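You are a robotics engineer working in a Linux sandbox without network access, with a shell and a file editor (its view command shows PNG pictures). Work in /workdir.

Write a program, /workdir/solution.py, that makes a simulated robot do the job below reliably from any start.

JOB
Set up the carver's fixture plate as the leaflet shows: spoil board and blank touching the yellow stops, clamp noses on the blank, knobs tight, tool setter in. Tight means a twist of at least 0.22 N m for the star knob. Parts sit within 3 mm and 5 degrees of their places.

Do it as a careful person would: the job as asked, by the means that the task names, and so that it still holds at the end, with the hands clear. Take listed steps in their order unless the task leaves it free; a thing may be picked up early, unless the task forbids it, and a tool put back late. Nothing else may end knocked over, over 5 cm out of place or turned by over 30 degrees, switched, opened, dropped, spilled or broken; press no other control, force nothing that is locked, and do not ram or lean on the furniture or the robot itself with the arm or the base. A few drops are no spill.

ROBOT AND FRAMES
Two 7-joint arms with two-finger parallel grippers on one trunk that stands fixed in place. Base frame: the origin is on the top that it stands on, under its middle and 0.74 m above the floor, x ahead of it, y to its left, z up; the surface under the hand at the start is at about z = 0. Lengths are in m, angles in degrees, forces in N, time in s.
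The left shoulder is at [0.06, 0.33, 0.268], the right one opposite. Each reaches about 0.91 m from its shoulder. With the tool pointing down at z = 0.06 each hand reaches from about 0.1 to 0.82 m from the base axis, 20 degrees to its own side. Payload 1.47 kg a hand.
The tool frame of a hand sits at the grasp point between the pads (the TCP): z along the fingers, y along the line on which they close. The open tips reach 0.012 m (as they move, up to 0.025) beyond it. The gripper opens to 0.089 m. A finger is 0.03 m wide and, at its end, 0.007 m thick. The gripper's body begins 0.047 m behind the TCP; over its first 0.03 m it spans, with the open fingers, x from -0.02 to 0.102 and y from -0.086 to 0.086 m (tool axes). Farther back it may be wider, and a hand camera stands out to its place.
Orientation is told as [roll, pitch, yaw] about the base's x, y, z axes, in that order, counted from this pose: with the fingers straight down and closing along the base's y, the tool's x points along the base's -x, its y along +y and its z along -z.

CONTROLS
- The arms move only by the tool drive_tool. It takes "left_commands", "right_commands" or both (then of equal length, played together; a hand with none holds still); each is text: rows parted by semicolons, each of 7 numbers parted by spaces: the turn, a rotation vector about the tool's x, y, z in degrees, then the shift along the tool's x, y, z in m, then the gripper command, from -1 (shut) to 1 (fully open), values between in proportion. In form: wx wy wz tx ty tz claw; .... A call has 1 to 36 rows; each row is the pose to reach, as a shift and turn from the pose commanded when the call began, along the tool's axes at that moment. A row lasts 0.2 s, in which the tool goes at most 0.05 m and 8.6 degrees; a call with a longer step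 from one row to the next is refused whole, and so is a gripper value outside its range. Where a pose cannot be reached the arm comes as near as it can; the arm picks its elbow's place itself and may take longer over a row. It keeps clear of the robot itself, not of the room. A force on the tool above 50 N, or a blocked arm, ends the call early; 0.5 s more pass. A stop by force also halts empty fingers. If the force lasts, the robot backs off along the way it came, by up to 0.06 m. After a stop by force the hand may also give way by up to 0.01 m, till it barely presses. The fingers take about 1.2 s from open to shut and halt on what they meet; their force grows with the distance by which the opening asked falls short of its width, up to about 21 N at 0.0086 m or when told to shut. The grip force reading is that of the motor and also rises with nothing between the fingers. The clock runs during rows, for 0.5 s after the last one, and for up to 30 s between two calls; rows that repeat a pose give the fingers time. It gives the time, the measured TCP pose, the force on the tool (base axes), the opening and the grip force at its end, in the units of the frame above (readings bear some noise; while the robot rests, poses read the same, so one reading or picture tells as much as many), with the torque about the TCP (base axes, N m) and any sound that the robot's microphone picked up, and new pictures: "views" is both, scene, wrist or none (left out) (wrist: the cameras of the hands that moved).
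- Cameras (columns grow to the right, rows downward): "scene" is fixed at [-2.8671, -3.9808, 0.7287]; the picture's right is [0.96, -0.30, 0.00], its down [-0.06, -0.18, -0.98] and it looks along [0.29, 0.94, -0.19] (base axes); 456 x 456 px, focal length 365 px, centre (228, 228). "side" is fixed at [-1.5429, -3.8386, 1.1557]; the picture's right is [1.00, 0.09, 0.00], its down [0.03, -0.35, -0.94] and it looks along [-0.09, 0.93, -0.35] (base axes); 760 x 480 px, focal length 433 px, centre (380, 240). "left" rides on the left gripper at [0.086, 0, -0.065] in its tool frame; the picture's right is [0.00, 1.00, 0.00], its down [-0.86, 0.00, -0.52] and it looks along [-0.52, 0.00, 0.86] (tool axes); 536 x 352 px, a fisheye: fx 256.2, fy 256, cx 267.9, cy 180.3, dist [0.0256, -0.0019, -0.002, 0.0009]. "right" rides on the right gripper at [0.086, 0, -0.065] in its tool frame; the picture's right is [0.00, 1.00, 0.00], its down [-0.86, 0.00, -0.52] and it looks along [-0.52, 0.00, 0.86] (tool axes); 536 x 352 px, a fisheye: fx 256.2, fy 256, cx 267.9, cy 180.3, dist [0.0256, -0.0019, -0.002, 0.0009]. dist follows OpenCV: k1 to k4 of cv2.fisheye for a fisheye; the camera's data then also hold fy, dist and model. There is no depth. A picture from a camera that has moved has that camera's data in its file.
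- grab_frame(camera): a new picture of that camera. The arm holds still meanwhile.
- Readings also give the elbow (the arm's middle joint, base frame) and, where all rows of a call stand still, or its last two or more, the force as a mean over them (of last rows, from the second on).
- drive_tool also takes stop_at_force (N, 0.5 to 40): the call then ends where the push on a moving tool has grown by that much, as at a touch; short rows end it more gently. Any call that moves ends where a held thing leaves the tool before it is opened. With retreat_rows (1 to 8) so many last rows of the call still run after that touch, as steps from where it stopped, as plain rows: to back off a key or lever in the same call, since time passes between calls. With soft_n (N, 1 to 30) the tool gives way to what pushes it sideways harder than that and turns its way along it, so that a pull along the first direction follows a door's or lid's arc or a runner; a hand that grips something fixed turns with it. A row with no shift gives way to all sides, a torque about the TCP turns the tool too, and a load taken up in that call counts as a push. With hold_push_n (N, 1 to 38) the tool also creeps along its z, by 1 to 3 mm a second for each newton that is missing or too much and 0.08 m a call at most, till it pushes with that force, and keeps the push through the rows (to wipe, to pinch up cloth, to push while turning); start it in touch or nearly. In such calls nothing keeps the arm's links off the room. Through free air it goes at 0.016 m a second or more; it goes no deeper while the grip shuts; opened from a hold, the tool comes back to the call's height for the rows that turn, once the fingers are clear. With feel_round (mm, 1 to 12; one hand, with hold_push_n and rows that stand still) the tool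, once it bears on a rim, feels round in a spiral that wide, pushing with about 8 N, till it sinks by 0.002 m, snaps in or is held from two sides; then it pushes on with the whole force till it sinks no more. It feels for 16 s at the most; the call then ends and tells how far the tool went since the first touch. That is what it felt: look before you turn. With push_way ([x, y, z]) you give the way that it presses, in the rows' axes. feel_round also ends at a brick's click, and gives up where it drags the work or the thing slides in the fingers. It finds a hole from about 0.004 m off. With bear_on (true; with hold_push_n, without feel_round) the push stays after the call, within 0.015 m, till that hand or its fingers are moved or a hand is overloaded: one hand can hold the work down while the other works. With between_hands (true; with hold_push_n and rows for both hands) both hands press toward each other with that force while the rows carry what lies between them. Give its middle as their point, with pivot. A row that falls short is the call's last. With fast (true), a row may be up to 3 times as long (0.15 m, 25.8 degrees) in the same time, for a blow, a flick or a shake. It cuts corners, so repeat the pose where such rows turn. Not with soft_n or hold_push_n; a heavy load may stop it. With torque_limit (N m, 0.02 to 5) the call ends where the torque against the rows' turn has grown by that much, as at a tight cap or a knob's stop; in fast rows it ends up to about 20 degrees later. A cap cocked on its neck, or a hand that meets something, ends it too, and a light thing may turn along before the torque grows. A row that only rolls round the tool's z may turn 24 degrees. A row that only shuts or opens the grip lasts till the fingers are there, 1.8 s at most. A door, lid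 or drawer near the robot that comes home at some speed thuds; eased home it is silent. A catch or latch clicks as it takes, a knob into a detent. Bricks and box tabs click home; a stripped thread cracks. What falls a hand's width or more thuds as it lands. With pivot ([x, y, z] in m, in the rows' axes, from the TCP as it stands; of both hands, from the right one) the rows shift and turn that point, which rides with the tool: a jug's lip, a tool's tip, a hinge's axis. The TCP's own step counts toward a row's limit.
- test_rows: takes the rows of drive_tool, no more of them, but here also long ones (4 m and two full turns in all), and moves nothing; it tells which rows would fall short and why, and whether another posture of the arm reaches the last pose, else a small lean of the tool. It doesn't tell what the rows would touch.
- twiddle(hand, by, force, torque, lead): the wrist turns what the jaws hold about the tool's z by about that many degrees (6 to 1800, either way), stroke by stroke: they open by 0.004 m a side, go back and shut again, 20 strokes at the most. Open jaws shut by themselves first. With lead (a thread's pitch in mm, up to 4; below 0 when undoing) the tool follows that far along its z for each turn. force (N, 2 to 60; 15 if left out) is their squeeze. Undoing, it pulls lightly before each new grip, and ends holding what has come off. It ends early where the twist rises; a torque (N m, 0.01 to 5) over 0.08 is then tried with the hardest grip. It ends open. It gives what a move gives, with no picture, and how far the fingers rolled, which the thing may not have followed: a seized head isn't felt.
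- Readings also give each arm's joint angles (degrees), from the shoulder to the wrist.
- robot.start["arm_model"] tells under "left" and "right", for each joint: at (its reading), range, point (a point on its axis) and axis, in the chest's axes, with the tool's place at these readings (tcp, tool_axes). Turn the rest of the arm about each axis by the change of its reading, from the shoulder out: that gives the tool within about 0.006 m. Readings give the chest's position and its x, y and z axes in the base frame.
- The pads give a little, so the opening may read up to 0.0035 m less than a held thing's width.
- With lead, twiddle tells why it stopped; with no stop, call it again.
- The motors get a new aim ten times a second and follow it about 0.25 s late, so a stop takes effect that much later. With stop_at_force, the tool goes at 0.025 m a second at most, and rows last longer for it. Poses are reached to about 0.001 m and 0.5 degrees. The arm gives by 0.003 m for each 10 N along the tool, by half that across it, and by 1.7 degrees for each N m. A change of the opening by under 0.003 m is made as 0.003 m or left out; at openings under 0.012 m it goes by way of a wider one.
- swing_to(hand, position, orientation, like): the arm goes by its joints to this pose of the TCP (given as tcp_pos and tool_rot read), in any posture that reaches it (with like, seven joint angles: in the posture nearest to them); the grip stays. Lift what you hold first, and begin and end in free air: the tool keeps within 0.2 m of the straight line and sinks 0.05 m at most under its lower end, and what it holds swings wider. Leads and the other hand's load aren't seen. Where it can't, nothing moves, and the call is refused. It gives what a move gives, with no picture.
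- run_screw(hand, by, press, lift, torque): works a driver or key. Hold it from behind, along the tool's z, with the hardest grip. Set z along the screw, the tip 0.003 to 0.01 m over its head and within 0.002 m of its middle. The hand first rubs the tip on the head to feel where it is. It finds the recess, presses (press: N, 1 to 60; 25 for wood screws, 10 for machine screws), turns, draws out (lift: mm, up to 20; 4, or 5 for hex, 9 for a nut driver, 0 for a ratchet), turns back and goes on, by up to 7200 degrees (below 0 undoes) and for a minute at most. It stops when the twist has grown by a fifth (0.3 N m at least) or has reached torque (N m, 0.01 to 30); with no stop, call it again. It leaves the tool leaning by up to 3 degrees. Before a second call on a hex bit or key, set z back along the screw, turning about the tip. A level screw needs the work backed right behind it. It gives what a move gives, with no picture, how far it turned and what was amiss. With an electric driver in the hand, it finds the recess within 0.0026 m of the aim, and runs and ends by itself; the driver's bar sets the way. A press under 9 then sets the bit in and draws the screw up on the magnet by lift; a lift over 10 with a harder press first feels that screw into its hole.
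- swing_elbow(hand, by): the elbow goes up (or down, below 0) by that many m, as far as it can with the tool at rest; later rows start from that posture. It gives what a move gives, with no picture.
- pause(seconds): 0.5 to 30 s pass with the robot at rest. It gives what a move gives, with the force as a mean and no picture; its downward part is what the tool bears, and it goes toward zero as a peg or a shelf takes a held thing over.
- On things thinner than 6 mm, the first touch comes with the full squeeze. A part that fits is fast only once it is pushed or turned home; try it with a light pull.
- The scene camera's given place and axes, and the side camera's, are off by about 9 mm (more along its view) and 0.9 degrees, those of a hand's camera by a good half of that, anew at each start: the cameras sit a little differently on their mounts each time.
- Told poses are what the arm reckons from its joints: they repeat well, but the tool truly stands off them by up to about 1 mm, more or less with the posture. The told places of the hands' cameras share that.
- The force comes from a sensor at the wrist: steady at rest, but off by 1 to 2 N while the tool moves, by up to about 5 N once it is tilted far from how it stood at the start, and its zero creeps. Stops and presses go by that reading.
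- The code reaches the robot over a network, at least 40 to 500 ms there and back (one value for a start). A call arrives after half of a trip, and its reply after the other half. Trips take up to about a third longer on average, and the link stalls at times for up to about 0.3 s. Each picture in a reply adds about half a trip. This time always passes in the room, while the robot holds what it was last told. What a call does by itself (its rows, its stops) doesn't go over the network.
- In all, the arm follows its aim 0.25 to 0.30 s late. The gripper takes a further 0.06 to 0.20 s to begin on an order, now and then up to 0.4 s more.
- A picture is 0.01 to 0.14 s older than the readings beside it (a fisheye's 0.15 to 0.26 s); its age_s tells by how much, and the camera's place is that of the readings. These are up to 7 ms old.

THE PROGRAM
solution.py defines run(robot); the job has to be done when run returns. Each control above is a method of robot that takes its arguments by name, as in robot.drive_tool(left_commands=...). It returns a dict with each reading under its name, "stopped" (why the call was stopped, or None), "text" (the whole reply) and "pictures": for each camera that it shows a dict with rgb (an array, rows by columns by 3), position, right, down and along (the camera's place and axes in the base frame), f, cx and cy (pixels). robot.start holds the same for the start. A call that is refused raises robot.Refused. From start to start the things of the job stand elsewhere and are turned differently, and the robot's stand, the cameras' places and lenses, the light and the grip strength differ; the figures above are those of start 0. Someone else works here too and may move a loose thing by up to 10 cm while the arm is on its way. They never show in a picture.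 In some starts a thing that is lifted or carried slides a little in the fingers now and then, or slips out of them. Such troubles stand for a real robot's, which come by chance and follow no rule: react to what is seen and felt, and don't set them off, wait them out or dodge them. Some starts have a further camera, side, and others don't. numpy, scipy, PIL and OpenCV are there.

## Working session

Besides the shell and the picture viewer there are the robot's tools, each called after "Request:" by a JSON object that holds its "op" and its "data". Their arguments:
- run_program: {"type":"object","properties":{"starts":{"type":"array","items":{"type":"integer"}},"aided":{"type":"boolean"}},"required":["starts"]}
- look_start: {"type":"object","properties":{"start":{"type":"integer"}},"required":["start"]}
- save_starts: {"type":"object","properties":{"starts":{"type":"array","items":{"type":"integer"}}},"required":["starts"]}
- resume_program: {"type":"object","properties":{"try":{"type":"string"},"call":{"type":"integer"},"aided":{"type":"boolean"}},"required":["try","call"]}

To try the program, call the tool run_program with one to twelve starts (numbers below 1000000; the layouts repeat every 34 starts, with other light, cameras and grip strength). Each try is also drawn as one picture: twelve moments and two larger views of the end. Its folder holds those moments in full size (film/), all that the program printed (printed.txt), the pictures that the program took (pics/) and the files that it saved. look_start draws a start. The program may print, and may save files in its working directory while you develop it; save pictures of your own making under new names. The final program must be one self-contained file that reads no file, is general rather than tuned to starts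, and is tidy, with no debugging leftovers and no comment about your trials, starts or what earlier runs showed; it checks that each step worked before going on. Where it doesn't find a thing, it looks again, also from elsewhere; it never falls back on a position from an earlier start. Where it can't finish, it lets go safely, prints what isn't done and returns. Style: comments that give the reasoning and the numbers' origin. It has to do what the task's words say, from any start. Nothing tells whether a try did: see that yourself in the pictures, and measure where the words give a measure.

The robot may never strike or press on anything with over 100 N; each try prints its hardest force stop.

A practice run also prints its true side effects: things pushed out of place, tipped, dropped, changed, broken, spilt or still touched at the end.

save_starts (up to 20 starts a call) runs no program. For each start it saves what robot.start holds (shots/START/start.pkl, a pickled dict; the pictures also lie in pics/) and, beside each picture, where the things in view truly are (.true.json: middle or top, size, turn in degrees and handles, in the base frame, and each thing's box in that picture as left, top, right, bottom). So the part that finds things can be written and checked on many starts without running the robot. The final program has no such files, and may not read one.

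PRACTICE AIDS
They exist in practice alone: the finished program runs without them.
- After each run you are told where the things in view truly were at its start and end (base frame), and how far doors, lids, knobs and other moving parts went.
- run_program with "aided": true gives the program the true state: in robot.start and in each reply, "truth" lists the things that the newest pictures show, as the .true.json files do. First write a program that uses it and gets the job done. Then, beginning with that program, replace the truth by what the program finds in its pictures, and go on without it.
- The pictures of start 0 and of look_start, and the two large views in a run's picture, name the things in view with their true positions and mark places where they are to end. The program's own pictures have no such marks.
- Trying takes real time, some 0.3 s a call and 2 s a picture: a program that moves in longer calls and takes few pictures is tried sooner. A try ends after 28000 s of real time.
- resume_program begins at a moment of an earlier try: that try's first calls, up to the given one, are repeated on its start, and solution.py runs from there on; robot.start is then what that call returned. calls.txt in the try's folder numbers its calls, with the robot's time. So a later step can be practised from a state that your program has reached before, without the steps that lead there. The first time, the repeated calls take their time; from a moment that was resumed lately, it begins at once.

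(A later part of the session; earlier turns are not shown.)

```bash
cd /workdir && cat src/b_vision.py
```

```text
# --------------------------------------------------------------------------------------- seeing

ANY = "any colour"


def sample(image, uv):
    uv = uv.astype(np.float32)
    flat = uv.reshape(len(uv), -1, 2)
    out = cv2.remap(image, flat[..., 0], flat[..., 1], cv2.INTER_LINEAR, borderMode=cv2.BORDER_REPLICATE)
    return out.reshape(uv.shape[:-1] + image.shape[2:])


def chroma(rgb):
    """Log ratios red/green and green/blue, which shade leaves alone, and log brightness."""
    log = np.log(cv2.GaussianBlur(rgb.astype(np.float32), (0, 0), 0.8) + 3)
    return log[..., 0] - log[..., 1], log[..., 1] - log[..., 2], log[..., 1]


def bench_tint(rgb):
    """The bench's colour ratios in a wide view, which cancel the camera's colour cast.

    Nearly all of such a view is grey or the yellower bench, so the two are split on green/blue.
    """
    a, b, light = chroma(rgb)
    pale = (abs(a - 0.1) < 0.3) & (abs(b - 0.12) < 0.33) & (light > np.log(60))
    a, b = a[pale], b[pale]
    split = np.percentile(b, [5, 95]).mean()
    for _ in range(6):
        split = (np.median(b[b > split]) + np.median(b[b <= split])) / 2
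    return np.median(a[b > split]), np.median(b[b > split])


class View:
    """A hand camera's picture, with the pose of the tool that it rode on.

    The images derived from it take 12 MB, so only those in use are kept; copies of a view share them.
    """

    def __init__(self, picture, side, tool, mount, tint):
        self.rgb = np.asarray(picture["rgb"])
        self.focal = np.array([picture["f"], picture.get("fy", picture["f"])])
        self.centre = np.array([picture["cx"], picture["cy"]])
        self.dist = np.asarray(picture["dist"])
        self.side, self.tool, self.tint = side, tool, tint
        self.set_mount(mount)
        # The lens draws a circle of about 280 px; outside it the picture is black.
        v, u = np.indices(self.rgb.shape[:2])
        self.clear = np.hypot(u - self.centre[0], v - self.centre[1]) < 1.03 * self.focal[0]
        self.clear[:2] = self.clear[-2:] = self.clear[:, :2] = self.clear[:, -2:] = False
        self.on_bench = self.clear.copy()
        self.painted = {}

    def __hash__(self):
        return id(self.rgb)

    def __eq__(self, other):
        return self.rgb is other.rgb

    @functools.lru_cache(4)
    def colours(self):
        """The two colour ratios against the bench's, and the brightness."""
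        a, b, light = chroma(self.rgb)
        return a - self.tint[0], b - self.tint[1], light

    @functools.lru_cache(4)
    def linear(self):
        """Blur mixes light linearly, so edges are located in gamma-free values."""
        return cv2.GaussianBlur((self.rgb.astype(np.float32) / 255) ** 2.2, (0, 0), 0.5)

    def set_mount(self, mount):
        self.T = self.tool @ mount
        self.eye = self.T[:3, 3]

    def local(self, points):
        return (np.asarray(points) - self.eye) @ self.T[:3, :3]

    def lens(self, local):
        r = np.hypot(local[..., 0], local[..., 1]) + 1e-12
        theta = np.minimum(np.arctan2(r, local[..., 2]), 1.6)
        bent = theta * np.polyval([*self.dist[::-1], 1], theta ** 2)
        return self.centre + self.focal * local[..., :2] * (bent / r)[..., None]

    def project(self, points):
        return self.lens(self.local(points))

    def ground(self, uv, level):
        """Where the rays through pixels meet a level plane; rays that miss it end far away."""
        d = (np.asarray(uv) - self.centre) / self.focal
        bent = theta = norm(d, axis=-1, keepdims=True) + 1e-12
        for _ in range(4):
            theta = bent / np.polyval([*self.dist[::-1], 1], theta ** 2)
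        ray = np.concatenate([d / bent * np.sin(theta), np.cos(theta)], -1) @ self.T[:3, :3].T
        return self.eye + ray * (level - self.eye[2]) / np.minimum(ray[..., 2:], -1e-3)

    def at(self, mask, uv):
        """A mask's values at pixels, False outside the picture."""
        u, v = np.round(uv[..., 0]).astype(int), np.round(uv[..., 1]).astype(int)
        inside = (u >= 0) & (u < mask.shape[1]) & (v >= 0) & (v < mask.shape[0])
        return inside & mask[v * inside, u * inside]

    def cover(self, bodies, grow=0):
        """The pixels that convex bodies (corners in the base frame) cover."""
        mask = np.zeros(self.clear.shape, np.uint8)
        for corners in bodies:
            local = self.local(corners)
            if local[:, 2].max() < 0.005:
                continue
            local[:, 2] = np.maximum(local[:, 2], 0.005)
            rim = local[cv2.convexHull((local[:, :2] / local[:, 2:]).astype(np.float32), returnPoints=False)[:, 0]]
            # Straight edges bend in a fisheye, so each is drawn in pieces.
            t = np.linspace(0, 1, 2 + 60 // len(rim), endpoint=False)[:, None]
            rim = (rim[:, None] * (1 - t) + np.roll(rim, -1, 0)[:, None] * t).reshape(-1, 3)
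            cv2.fillPoly(mask, [np.round(self.lens(rim) * 8).astype(np.int32)], 1, shift=3)
        return cv2.dilate(mask, disc(grow)) > 0

    @functools.lru_cache(12)
    def mask(self, shape):
        """How much each pixel looks like the shape's colour, from 0 to 1.

        The limits lie between the parts' typical ratios against the bench: yellow (0.2, 1.4),
        red (1.3, -0.1), blue (-0.6, -0.8), green (-0.85, 0.35), wood (0.2, 0.1), any grey
        (-0.1, -0.25). They lean toward grey because glare pales the colours.
        """
        a, b, _ = self.colours()
        if shape.kind is STOP:
            return ramp(b - 0.6 * np.maximum(a, 0), 0.3, 0.55) * ramp(a, -0.35, -0.2) * ramp(a, 0.7, 0.5)
        if shape.kind is POST:
            return ramp(a - 0.8 * b, 0.35, 0.6) * ramp(a, 0.22, 0.38)
        if shape.kind is CLAMP:
            return ramp(-a - b, 0.55, 0.8) * ramp(-b, 0.33, 0.45)
        if shape.kind is SETTER:
            return ramp(b - a, 0.08, 0.28) * ramp(-a, 0.1, 0.24)
        if shape.kind is KNOB:
            return self.knob_mask()
        return ramp(a - 0.25 * b, 0.05, 0.11) * ramp(a, 0.5, 0.38) * ramp(b, 0.55, 0.42)

    def knob_mask(self):
        """A knob is colourless and darker than what lies round it; in glare only a little darker.

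        Its sides take the bench's tint, but are 1.7 darker (log units) where shadows are 1.1 at most.
        Toppled, it shows its hub, as yellow as a stop; the star is taken to go on behind that.
        """
        a, b, light = self.colours()
        small = cv2.resize(light, None, fx=0.25, fy=0.25, interpolation=cv2.INTER_AREA)
        around = cv2.morphologyEx(small, cv2.MORPH_CLOSE, np.ones((25, 25), np.uint8))
        darker = cv2.resize(around, light.shape[::-1]) - light
        grey = ramp(np.hypot(a + 0.09, b + 0.25), 0.26, 0.16)
        on_bench = ramp(darker, 0.12, 0.3) * ramp(-b, 0.09, 0.17) * self.on_bench
        side = ramp(darker, 1.15, 1.45) * ramp(np.hypot(a + 0.03, b + 0.08), 0.2, 0.12)
        star = np.maximum(grey * np.maximum(ramp(darker, 0.55, 0.85), on_bench), side)
        closed = cv2.morphologyEx(star, cv2.MORPH_CLOSE, np.ones((41, 41), np.uint8))
        return np.maximum(star, np.minimum(closed, cv2.dilate(self.mask(STOP), disc(3))))

    def wood_kind(self, patch):
        """Against the bench round it, the blank is 0.0 yellower and 0.5 darker (log units),
        the spoil board 0.06 and 0.25, the block 0.19 and 0.05."""
        a, b, light = self.colours()
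        around = (cv2.dilate(patch.astype(np.uint8), disc(14)) > 0) & self.clear & (abs(a) < 0.06) & (abs(b) < 0.12)
        tone = np.median(b[patch])
        if around.sum() > 50:
            darker = np.percentile(light[around], 70) - np.median(light[patch])
            tone += 0.08 * (0.38 - darker) - np.median(b[around])
        return BLANK if tone < 0.028 else SPOIL if tone < 0.135 else BLOCK

    def edges(self, shape, uv, normal, search):
        """How far along each outward normal the shape's colour ends (px), and where it does.

        In place of a shape, DARK asks for the end of a dark patch and ANY for any change of colour.
        """
        steps = np.arange(-search - 3, search + 3.1, 0.5)
        along = uv[:, None] + normal[:, None] * steps[:, None]
        if shape is ANY:
            values = np.dstack([sample(image, along) for image in self.colours()]) * (1, 1, 0.6)
        else:
            values = sample(self.colours()[2], along) / -0.6 if shape is DARK else sample(self.mask(shape), along)
        total = np.cumsum(values, 1)
        k = np.arange(6, len(steps) - 6)
        drop = (total[:, k - 1] - total[:, k - 5] - total[:, k + 4] + total[:, k]) / 4
        if shape is ANY:
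            change = norm(drop, axis=2)
            drop = (change == maximum_filter1d(change, 7, axis=1)) * change / (change + 0.08)
        best = (drop - 0.15 * abs(steps[k]) / search).argmax(1)
        offset, found = steps[k][best], drop[np.arange(len(uv)), best] > 0.5
        # The true edge lies where the colour is half way from the inside's to the outside's.
        for _ in range(2):
            across = offset[:, None] + np.linspace(-2.5, 2.5, 11)
            colours = sample(self.linear(), uv[:, None] + normal[:, None] * across[..., None])
            span = colours[:, :1] - colours[:, -1:]
            share = ((colours - colours[:, -1:]) * span).sum(2) / ((span ** 2).sum(2) + 1e-9)
            share = np.clip(share, 0, 1)
            offset = offset + np.clip(0.5 * (share.sum(1) - 0.5) - 2.5, -1, 1)
        return offset, found

    def marks(self, shape, T):
        """The shape's marks that face the camera."""
        sight = unit(self.eye - apply(T, shape.middle)) @ T[:3, :3]
        return [corners for corners, facing in shape.marks if sight @ facing > 0.15]

    def outline(self, shape, T):
        """Points (part frame) on the visible outline, their pixels and their outward normals.

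        The setter's glossy side may mirror the bench, so the green's inner edge round its button counts too.
        """
        pieces = shape.pieces + [mark[mark[:, 2] == shape.height] for mark in self.marks(shape, T) if shape is SETTER]
        local = [self.local(apply(T, piece)) for piece in pieces]
        flat = [self.focal * p[:, :2] / np.maximum(p[:, 2:], 0.01) for p in local]
        hulls = [cv2.convexHull(p.astype(np.float32), returnPoints=False)[:, 0] for p in flat]
        rims = [p[hull] for p, hull in zip(flat, hulls)]
        sides = [np.roll(rim, -1, 0) - rim for rim in rims]
        points, ahead = [], []
        for n, (piece, hull) in enumerate(zip(pieces, hulls)):
            sense = 1 if n < len(shape.pieces) else -1
            ends = np.r_[0, np.cumsum(norm(sides[n], axis=1))]
            spots = np.arange(0.5, ends[-1], max(1.5, ends[-1] / 250))
            i = np.searchsorted(ends, spots) - 1
            t = ((spots - ends[i]) / (ends[i + 1] - ends[i]))[:, None]
            spot, free = rims[n][i] + t * sides[n][i], np.ones(len(i), bool)
            for m in set(range(len(rims))) - {n}:
                outward = unit(sides[m])[:, ::-1] * (1, -1)
                free &= sense * ((spot[:, None] - rims[m]) * outward).sum(2).max(1) > 0.7
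            start, end = piece[hull[i]], piece[np.roll(hull, -1)[i]]
            points.append((start + t * (end - start))[free])
            ahead.append(points[-1] + sense * 0.0005 * unit(end - start)[free])
        points = np.vstack(points)
        uv = self.project(apply(T, points))
        normal = unit(self.project(apply(T, np.vstack(ahead))) - uv)[:, ::-1] * (1, -1)
        seen = self.at(self.usable(shape), uv)
        return points[seen], uv[seen], normal[seen]

    def usable(self, shape):
        """Pixels that are neither hidden nor painted in the shape's colour."""
        return self.clear & ~self.painted[shape.kind] if shape.kind in self.painted else self.clear

    def silhouette(self, shape, T):
        """The shape's own colour as a small 0/1 picture, and that picture's top left pixel."""
        rims = [self.project(apply(T, piece)) for piece in shape.pieces]
        if shape.radius > 0.08:
            rims = [self.project(apply(T, shape.skin[::7]))]
        origin = np.floor(np.vstack(rims).min(0)).astype(int)
        size = np.ceil(np.vstack(rims).max(0)).astype(int) - origin + 1
        image = np.zeros(size[::-1], np.float32)
        marks = [self.project(apply(T, corners)) for corners in self.marks(shape, T)]
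        for value, group in ((1, rims), (0, marks)):
            for rim in group:
                cv2.fillConvexPoly(image, cv2.convexHull(np.round((rim - origin) * 8).astype(np.int32)), value, shift=3)
        return image, origin

    def agreement(self, shape, T):
        """Shares of the silhouette that are in sight (over paint, by half), and of those that have the colour."""
        image, origin = self.silhouette(shape, T)
        uv = np.argwhere(image > 0)[:, ::-1] + origin
        clear, uv = self.at(self.clear, uv).sum(), uv[self.at(self.usable(shape), uv)]
        return ((clear + len(uv)) / max(2 * image.sum(), 1),
                self.mask(shape)[uv[:, 1], uv[:, 0]].mean() if len(uv) else 0.0)


# How far a pose may stray from its first guess: shifts along, then turns (radians) about x, y, z.
RESTING = np.array([0.05, 0.05, 0.0003, 0.004, 0.004, 0.5])
ANYHOW = np.array([0.05, 0.05, 0.006, 0.3, 0.3, 0.5])


def fit(shape, guess, views, leeway=RESTING, axes=np.eye(3), searches=(8, 5, 3, 3), colour=None):
    """Move a pose until the shape's outline lies on the edges in the views.

    Returns the pose and its misfit: 0 if every outline point has an edge on it, 1 if none has
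    one within 1.5 px. Blur fattens or thins a shape, so each view gets an outline width of its
    own; all but the last may also slip a little, as the arm's error differs with its posture.
    """
    T, state = guess, np.zeros(6 + 3 * len(views))
    pivot = apply(guess, shape.middle)
    prior = np.r_[leeway, [0.3, 0.4, 0.4] * (len(views) - 1), 0.3, 0.01, 0.01] ** -2.0
    for search in (*searches, None):
        rows, gaps, total = [], [], 0
        for n, view in enumerate(views):
            points, uv, normal = view.outline(shape, T)
            if len(points) < 8:
                continue
            own = np.kron(np.eye(len(views))[n], np.c_[np.ones(len(uv)), normal])
            offset, found = view.edges(colour or shape, uv + normal * (own @ state[6:])[:, None], normal, search or 3)
            total += len(points)
            world = apply(T, points)
            moves = [*axes.T, *(np.cross(axis, world - apply(T, shape.middle)) for axis in axes.T)]
            slopes = [((view.project(world + 1e-5 * move) - uv) * normal).sum(1) / 1e-5 for move in moves]
            rows.append(np.c_[np.transpose(slopes), own][found])
            gaps.append(offset[found])
        if not rows:
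            return T, 1.0
        rows, gaps = np.vstack(rows), np.concatenate(gaps)
        if search is None:
            return T, 1 - np.maximum(1 - (gaps / 1.5) ** 2, 0).sum() / total
        step = np.zeros(len(state))
        for scale in (search, search / 2, search / 4, search / 5):
            # Neighbouring edge points err together, so each counts as if it were good to 1 px only.
            weight = 1 / (1 + ((gaps - rows @ step) / scale) ** 2) ** 2
            step = np.linalg.solve(rows.T * weight @ rows + np.diag(prior), rows.T @ (weight * gaps) - prior * state)
        state += step
        T = (shift(pivot + axes @ state[:3]) @ pose(Rotation.from_rotvec(axes @ state[3:6]).as_matrix())
             @ shift(-pivot) @ guess)


def blobs(mask, least):
    """(pixels, middle) of each patch of a mask that is at least so large, the largest first."""
    _, labels, stats, middles = cv2.connectedComponentsWithStats(mask.astype(np.uint8))
    order = 1 + np.argsort(-stats[1:, cv2.CC_STAT_AREA])
    return [(labels == k, middles[k]) for k in order if stats[k, cv2.CC_STAT_AREA] >= least]


def guess_poses(view, shape, patch, levels):
    """The few resting poses that best account for a patch of colour, each with its rarity."""
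    pixels = np.argwhere(patch)[:, ::-1]
    low, high, middle = pixels.min(0), pixels.max(0), pixels.mean(0)
    rim = int(1.3 * shape.radius * view.focal[0] / norm(view.ground(middle, max(levels)) - view.eye)) + 4
    # A covered pixel counts +1 if it belongs to the patch, -1 if it has another colour, 0 if hidden.
    evidence = np.where(patch, 1, np.minimum(2 * view.mask(shape) - 1, 0)) * view.usable(shape)
    evidence = np.pad(evidence.astype(np.float32), rim)[low[1]:high[1] + 2 * rim + 1, low[0]:high[0] + 2 * rim + 1]
    scored = []
    for level, (turned, yaws, rarity) in itertools.product(levels, shape.rests):
        for yaw in yaws:
            rest = turn(Z, yaw) @ turned
            height = apply(shape.resting(rest, (0, 0), level), shape.middle)[2]
            image, origin = view.silhouette(shape, shape.resting(rest, view.ground(middle, height), level))
            if (np.array(image.shape) <= evidence.shape).all():
                _, score, _, corner = cv2.minMaxLoc(cv2.matchTemplate(evidence, image, cv2.TM_CCORR))
                spot = view.ground(middle + low - rim + corner - origin, height)
                scored.append((score * (1 - rarity), shape.resting(rest, spot, level),
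                               rarity + 0.1 * (level > min(levels))))
    scored.sort(key=lambda guess: -guess[0])
    guesses = []
    for score, T, rarity in scored:
        fresh = all(norm(rotation_between(T, other)) > 0.5 or abs(T[2, 3] - other[2, 3]) > 0.005
                    for other, _ in guesses)
        # The best of each way to rest is tried too, and the upright pose always, as it is by far the likeliest.
        first = all(norm(T[2, :3] - other[2, :3]) > 0.1 for other, _ in guesses)
        least = 0.8 * (T[2, 2] < 0.9) if first else 0.8 if fresh and len(guesses) < 4 else 1
        if score > max(least * scored[0][0], 0):
            guesses.append((T, rarity))
    return guesses


def hole_doubt(view, T):
    """A clamp's outline is nearly the same both ways round; the dark hole tells its nose end."""
    if abs(T[2, 2]) < 0.7:
        return 0.0
    face = lathe((0.002, 0.01 * (T[2, 2] > 0)))
    hole, other = (view.project(apply(T, face + sign * CLAMP_HOLE)) for sign in (1, -1))
    blue = view.colours()[2] + np.log(view.mask(CLAMP) + 0.3)
    return 0.3 * ramp(sample(blue, hole).mean() - sample(blue, other).mean(), -0.1, 0.2)


def end_doubt(view, shape, T):
    """A knob's star and the setter's body look the same from both ends.

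    The share of the part on which the hub or the button is amiss tells them apart.
    """
    mark = shape.marks[0][0]
    body, end = view.cover([apply(T, piece) for piece in shape.pieces]), view.cover([apply(T, mark)])
    hidden = (apply(inv(T), view.eye) - mark.mean(0))[2] * (mark.mean(0) - shape.middle)[2] < 0
    shown = view.mask(STOP) if shape is KNOB else 1 - view.mask(SETTER)
    return (abs(shown - (end & ~(body & hidden))) * (body | end) * view.clear).sum() / max((body | end).sum(), 1)


class Part:
    """One thing on the bench, in the pose that best suits the views that show it.

    held: its pose in the tool frame while it is in a hand; place: its pose on the plate once fitted;
    picked: the poses from which it has been picked up so far.
    """

    def __init__(self, shape, guesses, views):
        self.shape, self.held, self.place, self.picked = shape, None, None, []
        self.settle(guesses, views)

    def settle(self, guesses, views, may_lean=False):
        def tried(guess, rarity, leeway):
            T, misfit = fit(self.shape, guess, views, leeway)
            # It cannot have sunk into what it lies on.
            T = shift(max(self.shape.lowest(guess) * (leeway is RESTING) - self.shape.lowest(T), 0) * Z) @ T
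            doubt = hole_doubt(views[-1], T) if self.shape is CLAMP else 0
            if self.shape in (KNOB, SETTER):
                both = (T, T @ self.shape.reversed) if abs(T[2, 2]) < 0.3 else (T,)
                doubt, T = min(((np.mean([end_doubt(view, self.shape, T) for view in views]), T) for T in both),
                               key=lambda pair: pair[0])
            return misfit + rarity + doubt, misfit, T, rarity

        results = sorted((tried(T, rarity, RESTING) for T, rarity in guesses), key=lambda result: result[0])
        self.guesses = [(T, rarity) for _, _, T, rarity in results]
        # Only views from different sides can tell that it leans on something.
        if may_lean and results[0][1] > 0.25 and spread(views, apply(results[0][2], self.shape.middle)) > 25:
            results += [tried(T, rarity + 0.13, ANYHOW) for T, rarity in self.guesses[:3]]
        _, self.misfit, self.T, _ = min(results, key=lambda result: result[0])
        self.views = views

    def take_in(self, sighting, may_lean):
        """Weigh a new sighting together with the earlier views that bear it out."""
        earlier = [view for view in self.views if sighting.shown_in(view)]
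        earlier.sort(key=lambda view: -norm(view.eye - sighting.middle))
        kept = self.guesses[:1] if earlier and self.shape is sighting.shape else []
        self.shape = sighting.shape
        guesses = [(T @ CLAMP.reversed if self.shape is CLAMP and T[:3, 2] @ self.T[:3, 2] < -0.5 else T, rarity)
                   for T, rarity in sighting.guesses + kept]
        self.settle(guesses, earlier[-2:] + sighting.views, may_lean)

    def shown_in(self, view):
        seen, coloured = view.agreement(self.shape, self.T)
        return seen > 0.6 and coloured > 0.55

    @property
    def middle(self):
        return apply(self.T, self.shape.middle)

    @property
    def range(self):
        return min((norm(self.middle - view.eye) for view in self.views), default=1.0)

    @property
    def certain(self):
        """Seen from close by; anything but an upright pose that suits well also needs a second view."""
        plain = self.lean < 3 and self.misfit < 0.28
        return self.range < 0.27 and self.misfit < 0.45 and (plain or spread(self.views, self.middle) > 25)

    @property
    def lean(self):
        return angle(self.T[:3, 2], Z)

    @property
    def bodies(self):
        return [apply(self.T, piece) for piece in (*self.shape.pieces, *(corners for corners, _ in self.shape.marks))]


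def spread(views, point):
    """The widest angle between the lines on which views see a point."""
    return max(angle(a.eye - point, b.eye - point) for a in views for b in views)


def sight_circle(view, plate, xy, radius, shape):
    """The pixel of the middle of a ring or hole on the plate, or None if its rim isn't all seen."""
    spokes = lathe((1, 0))
    centre = np.array([*xy, 0.0])
    for search in (5, 2):
        rim = centre + radius * spokes
        uv = view.project(apply(plate, rim))
        outward = view.project(apply(plate, rim + 0.001 * spokes)) - uv
        if not view.at(view.clear, uv).all():
            return None
        offset, found = view.edges(shape, uv, unit(outward), search)
        grown = 0.001 * offset / norm(outward, axis=1)
        for limit in (0.003, 0.001, 0.0005):
            if found.sum() < 19:
                return None
            terms = np.c_[spokes[:, :2], np.ones(len(spokes))]
            change = np.linalg.lstsq(terms[found], grown[found], rcond=None)[0]
            found &= abs(grown - terms @ change) < limit
        centre[:2] += change[:2]
    return view.project(apply(plate, centre)) if found.sum() >= 19 and abs(change[2]) < 0.0012 else None


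def find_plate(views):
    """A rough pose of the plate from its pattern of coloured rings, or None."""
    marks = [(shape, view.ground(middle, PLATE_TOP)[:2]) for view in views for shape in (STOP, POST, SETTER)
             for _, middle in blobs((view.mask(shape) > 0.5) & view.clear, 20)]
    if not marks:
        return None
    spots = np.array([spot for _, spot in marks])
    rings = np.array([xy for xy, _, _ in RINGS])
    alike = np.array([[shape is colour for shape, _ in marks] for _, _, colour in RINGS])
    best = (4.0, None)
    for (i, m), (j, n) in itertools.combinations(np.argwhere(alike), 2):
        drawn, seen = rings[j] - rings[i], spots[n] - spots[m]
        if i == j or abs(norm(drawn) - norm(seen)) > 0.012:
            continue
        T = turn(Z, np.degrees(np.arctan2(seen[1], seen[0]) - np.arctan2(drawn[1], drawn[0])))
        T[:3, 3] = [*((spots[m] + spots[n] - T[:2, :2] @ (rings[i] + rings[j])) / 2), PLATE_TOP]
        gaps = norm((rings @ T[:2, :2].T + T[:2, 3])[:, None] - spots, axis=2) + ~alike
        score = np.maximum(1 - (gaps.min(1) / 0.015) ** 2, 0).sum()
        if score > best[0]:
            best = (score, T)
    return best[1]


def calibrate(views, plate):
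    """The camera's true mount and the plate's pose, from views with the wrist turned in between.

    A mount error turns with the wrist while the plate stays put, which tells the two apart; the
    rings' known spacing gives the camera's height. Returns the mount, the plate and the rms (px).
    """
    def unpack(v):
        return (CAMERA_MOUNT @ pose(Rotation.from_rotvec(v[3:6]).as_matrix(), v[:3]),
                shift([v[6], v[7], 0]) @ plate @ turn(Z, np.degrees(v[8])))

    def gaps(v):
        mount, found = unpack(v)
        for view in views:
            view.set_mount(mount)
        errors = [view.project(apply(found, [*xy, 0])) - uv for view, xy, uv in sightings]
        return np.r_[np.ravel(errors), v[:3] / 0.01, v[3:6] / 0.02]

    sightings, v = [], np.zeros(9)
    for view in views:
        rough = find_plate([view])
        if rough is not None:
            sightings += [(view, xy, uv) for xy, radius, shape in RINGS
                          if (uv := sight_circle(view, rough, xy, radius, shape)) is not None]
    for _ in range(3):
        if len(sightings) < 12:
            return None, None, np.inf
        result = least_squares(gaps, v, x_scale=0.001, loss="soft_l1", f_scale=0.4)
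        v, errors = result.x, gaps(result.x)[:-6]
        sightings = [(view, xy, uv) for view in views for xy, radius, shape in CIRCLES
                     if (uv := sight_circle(view, unpack(v)[1], xy, radius, shape)) is not None]
    return *unpack(v), np.sqrt(np.mean(errors ** 2))


def plate_seen_from(view, plate, near):
    """The plate as this one view has it, best near a point: cancels the arm's posture error."""
    rows, gaps = [], []
    for xy, radius, shape in CIRCLES:
        uv = sight_circle(view, plate, xy, radius, shape)
        if uv is not None:
            spot = apply(plate, [*xy, 0])
            error = 0.2 + 4 * norm((spot - near)[:2])
            rows.append((view.project(spot + 1e-4 * np.eye(3)) - view.project(spot)).T / 1e-4 / error)
            gaps.append((uv - view.project(spot)) / error)
    if len(rows) < 2:
        return plate
    rows, gaps = np.vstack(rows), np.concatenate(gaps)
    # The arm is told to within about 1 mm, and most of that is already in its own calibration.
    move = least_squares(lambda d: np.r_[rows @ d - gaps, d / (0.001, 0.001, 0.0005)], np.zeros(3),
                         x_scale=0.001, loss="soft_l1").x
    return shift(move) @ plate


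def bench_share(views, points):
    """For points on the bench's level: how often they have its colour, and how often they are seen."""
    hits, seen = 0, 0
    for view in views:
        uv = view.project(points)
        visible = view.at(view.clear, uv)
        a, b, _ = view.colours()
        hits = hits + (visible & view.at((abs(a) < 0.11) & (abs(b) < 0.125), uv))
        seen = seen + visible
    return hits, seen


def bench_edge(views, start, direction, across):
    """How far from start the bench's colour reaches along a direction, over a strip across it."""
    steps = np.arange(0, 0.9, 0.005)
    points = start + steps[:, None, None] * direction + across[:, None] * np.cross(Z, direction)
    hits, seen = bench_share(views, points)
    # The edge is where the evidence for the bench's colour stops adding up.
    last = np.cumsum(hits.sum(1) - 0.3 * seen.sum(1)).argmax()
    return steps[last] if hits[last].any() and seen[last + 1:last + 8].sum() >= 20 else None


def find_leaflet(views, plate):
    """The leaflet's pose: bench colour lies just outside its foot and lower sides, none inside."""
    foot, side = np.linspace(-0.205, 0.205, 30), np.linspace(0.005, 0.1, 10)
    slope = unit(LEAFLET_BODY[1] - LEAFLET_BODY[0])

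    def border(inset):
        return np.vstack([np.outer(foot, Y) + inset * (slope if inset > 0 else X)]
                         + [np.outer(side, slope) + sign * (0.21 - inset) * Y for sign in (1, -1)])

    best = plate @ shift([0.19, 0, -PLATE_TOP])
    for inset, reach, swing, count in ((0.02, 0.14, 6, 15), (0.008, 0.024, 3, 9), (0.003, 0.006, 1, 7)):
        steps = np.linspace(-reach, reach, count)
        poses = [best @ shift([x, y, 0]) @ turn(Z, a)
                 for x in steps for y in steps for a in np.linspace(-swing, swing, 5)]
        inside, outside = (np.array([apply(T, points) for T in poses]) for points in (border(inset), border(-inset)))
        scores = bench_share(views, outside)[0].sum(1) - 2 * bench_share(views, inside)[0].sum(1)
        best = poses[scores.argmax()]
    return best
```

```bash
cd /workdir && cat src/f_job.py
```

```text
# ------------------------------------------------------------------------------- handling a part

# A push that counts as a touch: the force reading is off by up to 2 N while the tool moves.
TOUCH = 4.5
# At rest the reading is steady, and this push will do: both boards slide under 1.5 N.
SNUG = 2
# A push that counts as running into something on a way that should be free.
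BUMP = 8
# Near a touch each row goes 1 mm: a stop acts 0.25 s late and the arm gives 0.3 mm for each N.
CREEP = 0.001
# How far a part may be off the planned grip, along and about the tool's axes: just gripped, it
# still stands at the height at which it was seen; once lifted it can slide any way along the pads.
GRIPPED = np.array([0.003, 0.0003, 0.0002, 0.005, 0.01, 0.005])
FIRM = np.array([0.0002, 0.0003, 0.0002, 0.005, 0.005, 0.005])
SLIDING = np.array([0.001, 0.0003, 0.004, 0.005, 0.1, 0.005])


class Handler:
    """Picks parts up, carries them and sets them down, with whichever arm the plan names.

    part is the one being worked on. Grasps are planned as if a knob were round; spun is the turn
    about its axis from that to where its lobes really are.
    """

    def __init__(self, bench):
        self.bench = bench
        self.part = self.grasp = self.spun = None

    @property
    def arm(self):
        return self.bench.arm

    @property
    def holding(self):
        return self.part is not None and self.part.held is not None

    def descend(self, tool, above, slant=0):
        """Come down to a little above a tool pose, ready to stop at anything in the way."""
        arm, target = self.arm, shift(above * Z) @ tool
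        bend = target @ shift(-slant * Z)
        over = shift(max(arm.T[2, 3] - bend[2, 3], 0) * Z) @ bend
        if not arm.can_drive([over, bend, tool, bend, over]):
            raise Trouble("the arm cannot come down there")
        arm.slant = slant
        rows = line(arm.T, over, 0.01) + line(over, bend, 0.005) + line(bend, target, 0.005) * bool(slant)
        if arm.drive(rows, stop_at_force=BUMP):
            raise Trouble("the hand met something on its way down")
        if norm((arm.T - target)[:3, 3]) > 0.003:
            raise Trouble("the arm fell short on its way down")

    def lower(self, tool, above, below):
        """Creep down through a tool pose until something is felt; tells how far above it that was."""
        self.arm.move(shift(-below * Z) @ tool, CREEP, shift(above * Z) @ tool, stop_at_force=TOUCH)
        return self.arm.T[2, 3] - tool[2, 3]

    def hold(self, held):
        self.part.held, self.part.T = held, self.arm.T @ held
        self.grasp = self.grasp._replace(held=held)
        self.arm.load = apply(held, self.part.shape.corners)

    def in_hand(self, view, held, leeway, searches=(6, 4, 3, 3)):
        """The held part's pose in the tool frame as a view has it, and the misfit.

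        Any change of colour counts as an edge: the hand's shadow and the glare alter the part's own.
        """
        T, misfit = fit(self.part.shape, view.tool @ held @ self.spun, [view], leeway, view.tool[:3, :3], searches, ANY)
        return inv(view.tool) @ T @ inv(self.spun), misfit

    def pick(self, part, way, grasp):
        arm, self.part, self.grasp, self.spun = self.arm, part, grasp, inv(way.tool @ grasp.held) @ part.T
        self.descend(way.tool, 0.008, way.slant)
        part.views = []
        arm.move(way.tool, 2 * CREEP, shift(0.008 * Z) @ way.tool, stop_at_force=BUMP)
        if arm.T[2, 3] > way.tool[2, 3] + 0.0025:
            raise Trouble("the fingers met something beside it")
        # The pads centre the part between them; along them it stays where it was.
        expected = shift((inv(arm.T) @ way.tool)[:3, 3] * (1, 0, 1)) @ grasp.held
        arm.set_opening(0)
        # The pads give by up to 3.5 mm, and a knob is 3 mm wider over two opposite lobes.
        if not -0.0045 < arm.opening - grasp.width < 0.0035:
            raise Trouble("the fingers did not close on it")
        view = self.bench.showing(part, arm.T @ expected, arm.picture())
        # A pose well off the expected one has to suit the edges clearly better.
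        fits = [self.in_hand(view, shift(x * X) @ expected, GRIPPED) for x in (0, -0.012, -0.006, 0.006, 0.012)]
        held, misfit = min(fits, key=lambda result: result[1] + CLEARLY * (norm((result[0] - expected)[:3, 3]) > 0.004))
        seen, coloured = view.agreement(part.shape, arm.T @ held)
        dev("grip", part.shape.name, arm.side, "tilt", round(angle(way.tool[:3, 2], -Z)), "open", arm.opening, "at", part.middle, "fit", (held - expected)[:3, 3] * 1000, misfit, seen, coloured, "q", np.degrees(arm.q).round().astype(int).tolist())
        dev("   way up", misfit, self.in_hand(view, expected @ CLAMP.reversed, GRIPPED)[1] - misfit, part.T[2, :3], TRUE(part)) if part.shape is CLAMP else None
        # Rolled over onto its back a clamp looks much the same; only this picture is close enough to tell.
        if part.shape is CLAMP and self.in_hand(view, expected @ CLAMP.reversed, GRIPPED)[1] < misfit - CLEARLY / 3:
            part.T = part.T @ CLAMP.reversed
            raise Trouble("it lies the other way up")
        # In deep shade between the fingers, little of the part's colour is left.
        if seen < 0.2:
            held = expected
        elif coloured < 0.15 or (misfit > 0.7 and seen > 0.6) or norm((held - expected)[:3, 3]) > 0.005:
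            raise Trouble("it does not sit in the fingers as planned")
        part.picked.append(part.T)
        # The sighting before the grip and the one in it are about equally good.
        self.hold(blend(expected, held, 0.5 * (misfit < 0.5)))
        if arm.move(shift(LIFT_OFF * Z) @ arm.T, 0.005, stop_at_force=2 * BUMP):
            self.let_go()
        if not self.holding or arm.rise():
            raise Trouble("it did not come up with the hand")

    def has_slid(self):
        """Take up a new pose in the fingers if it suits the newest picture clearly better."""
        if self.arm.opening < self.grasp.width - 0.006:
            raise Trouble("it has slipped out of the fingers")
        view = self.arm.view()
        as_before = self.in_hand(view, self.part.held, FIRM, (3, 3))[1]
        starts = [shift([x, 0, z]) @ self.part.held for x, z in ((0, 0), (0, 0.003), (0, 0.006), (0, 0.01), (0.003, 0))]
        held, misfit = min((self.in_hand(view, start, SLIDING) for start in starts), key=lambda result: result[1])
        dev("in hand", (held - self.part.held)[:3, 3] * 1000, np.degrees(rotation_between(self.part.held, held))[1], as_before, misfit, "SLID" * int(misfit < as_before - 0.12))
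        if misfit > as_before - CLEARLY:
            return False
        self.hold(held)
        return True

    def carry(self, goals, square=False):
        """Bring the held part over the handiest goal; returns that goal and the view from there."""
        for _ in range(3):
            way = plan_delivery(self.arm, self.part.shape, self.grasp, goals,
                                self.bench.relief(without=self.part), square)
            if way is None:
                raise Trouble("there is no room to set it down as it is held")
            goal = way.tool @ self.part.held
            self.bench.send(self.arm, way.posture)
            view = self.bench.look()
            if not self.has_slid():
                return goal, view
        raise Trouble("it keeps sliding in the fingers")

    def let_go(self, slack=0.004):
        part = self.part
        part.T = self.arm.T @ part.held
        self.arm.set_opening(self.grasp.width + 2 * slack)
        part.held, self.arm.load, part.views = None, NO_LOAD, []

    def leave(self):
        if self.arm.rise():
            raise Trouble("the hand caught on something as it rose")

    def lay_by(self):
        """Set the held part down on a bare spot, as nearly upright as the grip allows.

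        If it has turned in the fingers, it may have to come down askew or just as it hangs.
        """
        arm, part, bench = self.arm, self.part, self.bench
        self.leave()
        askew = [[turn(inv(part.held)[:3, 1], a) for a in (lean, -lean)] for lean in (5, 15, 30)]
        upright, *others = attitudes(part.shape, part.picked[-1])
        for turns in (upright, askew[0], *others, *askew[1:], [TOOL_DOWN @ part.held]):
            goals = lay_bys(bench, part, turns)
            if plan_delivery(arm, part.shape, self.grasp, goals, bench.relief(without=part)):
                break
        tool = self.carry(goals)[0] @ inv(part.held)
        self.descend(tool, 0.006)
        self.lower(tool, 0.006, 0.006)
        self.let_go(0.006)
        self.leave()
        bench.digest(bench.look(), part)

    def slide(self, part, way, move, by_top):
        """Slide a part along with the shut fingertips, pressing on its top or pushing it from behind."""
        arm = way.arm
        self.bench.send(arm, way.posture, 0)
        self.descend(way.tool, 0.004 * by_top)
        part.views = []
        if not by_top:
            arm.move(shift(move) @ arm.T, 0.003, stop_at_force=BUMP)
            part.T = shift((arm.T - way.tool)[:3, 3] * (1, 1, 0) - RUN_UP * unit(move)) @ part.T
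            # The tips may have got under its side.
            arm.move(shift(-0.01 * unit(move)) @ arm.T)
        elif self.lower(way.tool, 0.004, 0.004) > -0.0035:
            # The pressure needs a second to build up.
            arm.drive([arm.T] * 5 + line(arm.T, shift(move) @ arm.T, 0.004), hold_push_n=TOUCH)
            part.T = shift(move) @ part.T
        self.leave()

    def recover(self):
        """After a mishap: put down what is still held, get clear, and look at what lies below."""
        arm, part = self.arm, self.part
        if self.holding and arm.opening > self.grasp.width - 0.006:
            return self.lay_by()
        if self.holding:
            self.bench.parts.remove(part)
            part.held, arm.load = None, NO_LOAD
        if arm.opening > arm.aim + 0.003:
            arm.set_opening(arm.opening + 0.008)
        self.leave()
        arm.set_opening(max(arm.aim, 0.04))
        self.bench.digest(self.bench.look(), part)


# --------------------------------------------------------------------------------------- the job

Step = collections.namedtuple("Step", "shape place")
# The leaflet's steps in their order, each part with its pose in the plate's frame.
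STEPS = ([Step(STOP, shift([*xy, -SPIGOT])) for xy in STOP_HOLES]
         + [Step(SPOIL, turn(Z, 90)), Step(BLANK, shift(SPOIL.height * Z) @ turn(Z, 90))]
         + [Step(POST, shift([*xy, -SPIGOT])) for xy in POST_HOLES]
         + [Step(CLAMP, shift([*xy, STACK]) @ turn(Z, 180 * (xy[0] > 0)) @ shift(-CLAMP_HOLE)) for xy in STUDS]
         + [Step(KNOB, shift([*xy, STACK + CLAMP.height])) for xy in STUDS]
         + [Step(SETTER, shift([*POCKET, -POCKET_DEPTH]))])
# How far above its place a part first meets the rim of its hole or the tip of its stud.
ENTRY = {**SUNK, CLAMP: STUD_HEIGHT - STACK, KNOB: STUD_HEIGHT - STACK - CLAMP.height}
# Offsets to try where a part does not go in: rings no further apart than the fits are loose.
SEARCH = [r * turn(Z, a)[:3, 0]
          for r, spacing in ((0, 360), (0.0012, 60), (0.0024, 36)) for a in range(0, 360, spacing)]
# The studs' pitch in mm, and a twist with a good margin over the 0.22 N m that counts as tight.
PITCH, TIGHT = 1.25, 0.3


class Job(Handler):
    def __init__(self, robot):
        super().__init__(Bench(robot))
        self.fitted = [None] * len(STEPS)

    def open_steps(self):
        return [n for n, part in enumerate(self.fitted) if part is None or part.place is None]

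    def work(self):
        """Do the first open step until none is left; a step opens again if its part is disturbed."""
        self.bench.get_bearings()
        self.bench.survey()
        tries, upset = collections.Counter(), False
        while self.open_steps():
            n = self.open_steps()[0]
            tries[n] += 1
            if tries[n] > 20:
                raise Trouble(f"the {STEPS[n].shape.name} could not be put in its place")
            try:
                if upset:
                    self.recover()
                    upset = False
                self.attempt(n, tries[n] % 3 == 0)
                for arm in self.bench.arms if n not in self.open_steps() else ():
                    arm.shunned.clear()
            except Trouble as trouble:
                print(f"{STEPS[n].shape.name}: {trouble}.")
                # Whatever the cause, another posture is worth trying next.
                self.arm.shunned.append(self.arm.tried)
                upset = True

    def attempt(self, n, afresh):
        """A board that lies nearly in its place is only pushed home, unless that has failed twice."""
        step = STEPS[n]
        for part in self.bench.loose(step.shape) if step.shape in BOARDS and not afresh else ():
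            off = cdist(apply(part.T, step.shape.corners), apply(self.bench.plate @ step.place, step.shape.corners))
            if off.min(1).max() < 0.012:
                self.part = part
                return self.finish(n)
        return self.seat(n) if self.fetch(step) else self.lay_by()

    def goals(self, step):
        spin = ROUND if step.shape is KNOB else step.shape.spin
        # A board is set down 3 mm short of the stops and then pushed up to them.
        place = shift(-0.003 * (X + Y) * (step.shape in BOARDS)) @ step.place
        return [self.bench.plate @ place @ turn(Z, a) for a in range(0, 360, spin)]

    def choose(self, step):
        """The next move as (part, way, grasp, whether it ends in the step's place).

        A part that cannot go there in one move is first stood on a bare spot; one that cannot
        be picked at all has its neighbours cleared away.
        """
        bench = self.bench
        footprint = apply(bench.plate @ step.place, step.shape.corners)
        parts = sorted(bench.loose(step.shape),
                       key=lambda part: (not bench.on_plate(part.middle), part is not self.part,
                                         part.lean > 30, part.misfit > 0.4))
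        if not parts:
            raise Trouble("none is to be seen")
        intruders = [part for part in bench.movable()
                     if beyond(footprint, apply(part.T, part.shape.skin)).min() < 0.004]
        gaps = {part: beyond(np.vstack(part.bodies), apply(parts[0].T, step.shape.skin)).min()
                for part in bench.movable() if part not in parts}
        neighbours = sorted((part for part in gaps if gaps[part] < 0.06), key=gaps.get)
        for twist, in_the_way in ((PLAIN_TWIST, []), (np.inf, neighbours)):
            for part in parts:
                if not bench.lying_on(part) and not set(intruders) - {part}:
                    plan = plan_move(bench, part, self.goals(step), twist, step.shape is KNOB, step.shape in BOARDS)
                    if plan:
                        return part, *plan, True
            for part in [*intruders, *bench.lying_on(parts[0]), *parts, *in_the_way]:
                for turns in attitudes(part.shape, part.T):
                    plan = (not bench.lying_on(part)
                            and plan_move(bench, part, lay_bys(bench, part, turns), twist, anyhow=True))
                    if plan:
                        return part, *plan, False
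        self.part = parts[0]
        plan = self.part.certain and plan_slide(bench, self.part)
        if plan:
            dev("slide", self.part.middle, plan[1], plan[2], plan[0].arm.side, plan[0].tool[:3, 2], np.degrees(plan[0].posture).round().tolist())
            self.slide(self.part, *plan)
        bench.inspect(self.part)
        raise Trouble("it had to be slid into the open" if plan else "no hand can get at it")

    def fetch(self, step):
        """Pick up the part that has to move next; tells whether it can go straight to its place."""
        bench = self.bench
        if not bench.loose(step.shape):
            bench.survey([step.shape], [] if self.part is None else [self.part.middle])
        looked_at, inspected = None, []
        for _ in range(8):
            self.part, way, grasp, direct = self.choose(step)
            # Someone may move things while the arm is on its way, so the last look is from close by.
            to_go = way.tool @ shift(-way.slant * Z) - self.arm.T
            ready = looked_at is self.part and way.arm is self.arm and norm(to_go[:2, 3]) < 0.03
            bench.send(way.arm, way.posture, way.opening)
            if ready:
                self.pick(self.part, way, grasp)
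                return direct
            bench.digest(bench.look(), self.part)
            if self.part in bench.parts and not self.part.certain and self.part not in inspected:
                bench.inspect(self.part)
                inspected.append(self.part)
            if self.part not in bench.parts:
                raise Trouble("it is no longer where it was")
            looked_at = self.part
        raise Trouble("it does not stay in one place")

    def seat(self, n):
        bench, part, step = self.bench, self.part, STEPS[n]
        goal, view = self.carry(self.goals(step), part.shape is KNOB)
        plate = plate_seen_from(view, bench.plate, goal[:3, 3])
        dev("plate", (plate - bench.plate)[:3, 3] * 1000)
        tool = plate @ inv(bench.plate) @ goal @ inv(part.held)
        if part.shape in BOARDS:
            self.lay_board(tool)
        elif part.shape is KNOB:
            self.screw_down(tool)
        else:
            self.insert(tool, ENTRY[part.shape])
        self.leave()
        self.finish(n)

    def finish(self, n):
        part, place = self.part, STEPS[n].place
        if part.shape in BOARDS:
            self.push_home(part, place)
        self.fitted[n], part.place, part.T = part, place, self.bench.plate @ place
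        self.check(part)

    def insert(self, tool, entry):
        """Feel a pin or the setter into its hole, or a clamp over its stud."""
        self.descend(tool, entry + 0.004)
        for offset in SEARCH:
            aim = shift(offset) @ tool
            height = self.lower(aim, entry + 0.002, 0.003)
            dev("insert", offset * 1000, (self.arm.T - tool)[:3, 3] * 1000, self.arm.force)
            if height < entry / 2:
                return self.let_go()
            self.arm.move(shift((entry + 0.003) * Z) @ aim)
        raise Trouble("it does not go in")

    def lay_board(self, tool):
        self.descend(tool, 0.005)
        height = self.lower(tool, 0.005, 0.004)
        dev("board", (self.arm.T - tool)[:3, 3] * 1000)
        if height > 0.003:
            raise Trouble("it does not come down flat")
        self.let_go()

    def push_home(self, board, place):
        """Push lengthwise, then across with the fingers apart to square the board, until a look shows it home.

        Only the very last push is firm: a board that slides along a stop under load may jump off it.
        """
        for allowed in (PLAY, 1.5 * PLAY, 2 * PLAY):
            self.push_boards(Y, 0)
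            self.push_boards(X, 0.03, firmly=board.shape is BLANK)
            board.T = self.bench.plate @ place
            gap, lean = self.bench.against_stops(board, self.fitted[:len(STOP_HOLES)])
            dev("against", gap * 1000, lean)
            if lean > 3.5:
                raise Trouble("it leans a stop over")
            if gap < allowed:
                return
        raise Trouble("it does not stay against the stops")

    def push_boards(self, direction, opening, firmly=False):
        """Push the boards up to the stops with the fingers' edges; firmly: until the stops push back.

        The stops sit loose in their holes, and a blank that stands 1 mm proud of the spoil board
        leans them over by 6 degrees. So the edges span both boards, with the tips a little ahead.
        """
        bench = self.bench
        home = apply(STEPS[3].place, SPOIL.corners) @ direction
        now = [apply(inv(bench.plate) @ part.T, part.shape.corners) @ direction for part in bench.parts
               if part.shape in BOARDS and bench.on_plate(part.middle)]
        gap = home.min() - np.min([home, *now]) + 0.006
        edge = (bench.plate @ shift((home.min() + PLAY / 2 - gap) * direction + 0.006 * Z)
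                @ turn(np.cross(direction, Z), 3))
        spot = tip_reach(opening) * Z - FINGER_WIDTH / 2 * direction
        tools = [edge @ tool_pose(spot, angle(X, direction) + flip) for flip in (0, 180)]
        options = itertools.chain(*ways(bench.arms, tools, [opening] * 2, bench.relief(), [0]))
        way = min(options, key=lambda way: way.cost + (way.arm is not self.arm), default=None)
        if way is None:
            raise Trouble("there is no room to push it up to the stops")
        arm, along = way.arm, bench.plate[:3, :3] @ direction
        bench.send(arm, way.posture, way.opening)
        self.descend(way.tool, 0)
        idle = arm.feel(0 * along)

        def short():
            return gap + (way.tool - arm.T)[:3, 3] @ along

        arm.move(shift(short() * along) @ arm.T, CREEP, stop_at_force=TOUCH)
        # A stop by force comes late, at some 10 N, so the rest is felt in small steps.
        met = False
        for _ in range(15):
            if not met and (firmly or short() > PLAY / 2):
                met = (idle - arm.feel(0.3 * CREEP * along)) @ along > SNUG
        home = short() < 2 * PLAY and (met or not firmly)
        dev("push", direction, short() * 1000, gap * 1000, met)
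        arm.move(shift(-0.006 * along) @ arm.T)
        self.leave()
        if not home:
            raise Trouble("it does not meet the stops")

    def screw_down(self, tool):
        arm, entry = self.arm, ENTRY[KNOB]
        self.descend(tool, entry + 0.004)
        height = self.lower(tool, entry + 0.004, 0.003 - entry)
        dev("knob on stud", (arm.T - tool)[:3, 3] * 1000, arm.force)
        if abs(height - entry) > 0.0025:
            raise Trouble("it does not meet the stud's tip")
        rolled, travel = 0, 360e3 * entry / PITCH
        while rolled < 1.5 * travel:
            stopped = arm.call("twiddle", hand=arm.side, by=900, lead=PITCH, torque=TIGHT)
            rolled += arm.reply["fingers rolled"]
            dev("twiddle", (arm.T - tool)[:3, 3] * 1000, rolled, stopped, np.degrees(arm.q).round().astype(int).tolist())
            # One rise of the twist may be a jolt; it counts when a fresh grip meets it again at once.
            if stopped and arm.reply["fingers rolled"] < 15:
                break
        self.let_go()
        if "torque asked" not in (stopped or ""):
            raise Trouble("it does not get tight")
        if rolled < 0.85 * travel:
            raise Trouble("it got tight before it was down on the clamp")

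    def check(self, newest):
        """Look over the fitted parts; one that two views show astray counts as loose again.

        The newest needs more views that show it right than astray; for the others one will do.
        """
        bench = self.bench
        if self.arm.aim < 0.04:
            self.arm.set_opening(0.04)
        views = [bench.look()]
        # A knob that has got tight on its stud can be nowhere else.
        for part in [part for part in self.fitted
                     if part is not None and part.place is not None and part.shape is not KNOB]:
            verdicts = collections.Counter()
            for looks in range(5):
                if looks:
                    views.append(bench.look_at(part.middle, 0.2, unlike=views[-2:]))
                astray, T = bench.astray(part, views[-1])
                verdicts[astray] += 1
                if verdicts[True] == 2:
                    print(f"The {part.shape.name} is not in its place.")
                    part.place, part.T = None, T
                    break
                cleared = verdicts[False] > verdicts[True] if part is newest else verdicts[False] or not verdicts[True]
                if cleared:
                    break
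        bench.digest(views[-1])

    def stand_down(self):
        """Put down what is still held, take both hands clear, and tell what is left undone."""
        for action in [self.recover] * 2 * bool(self.open_steps()) + [arm.retire for arm in self.bench.arms]:
            try:
                action()
            except Trouble as trouble:
                print(f"While standing down: {trouble}.")
        undone = [STEPS[n].shape.name for n in self.open_steps()]
        print("Not done: " + ", ".join(undone) + "." if undone else "The fixture is set up.")


def run(robot):
    job = Job(robot)
    try:
        job.work()
    except Trouble as trouble:
        print(f"Giving up: {trouble}.")
    job.stand_down()
```

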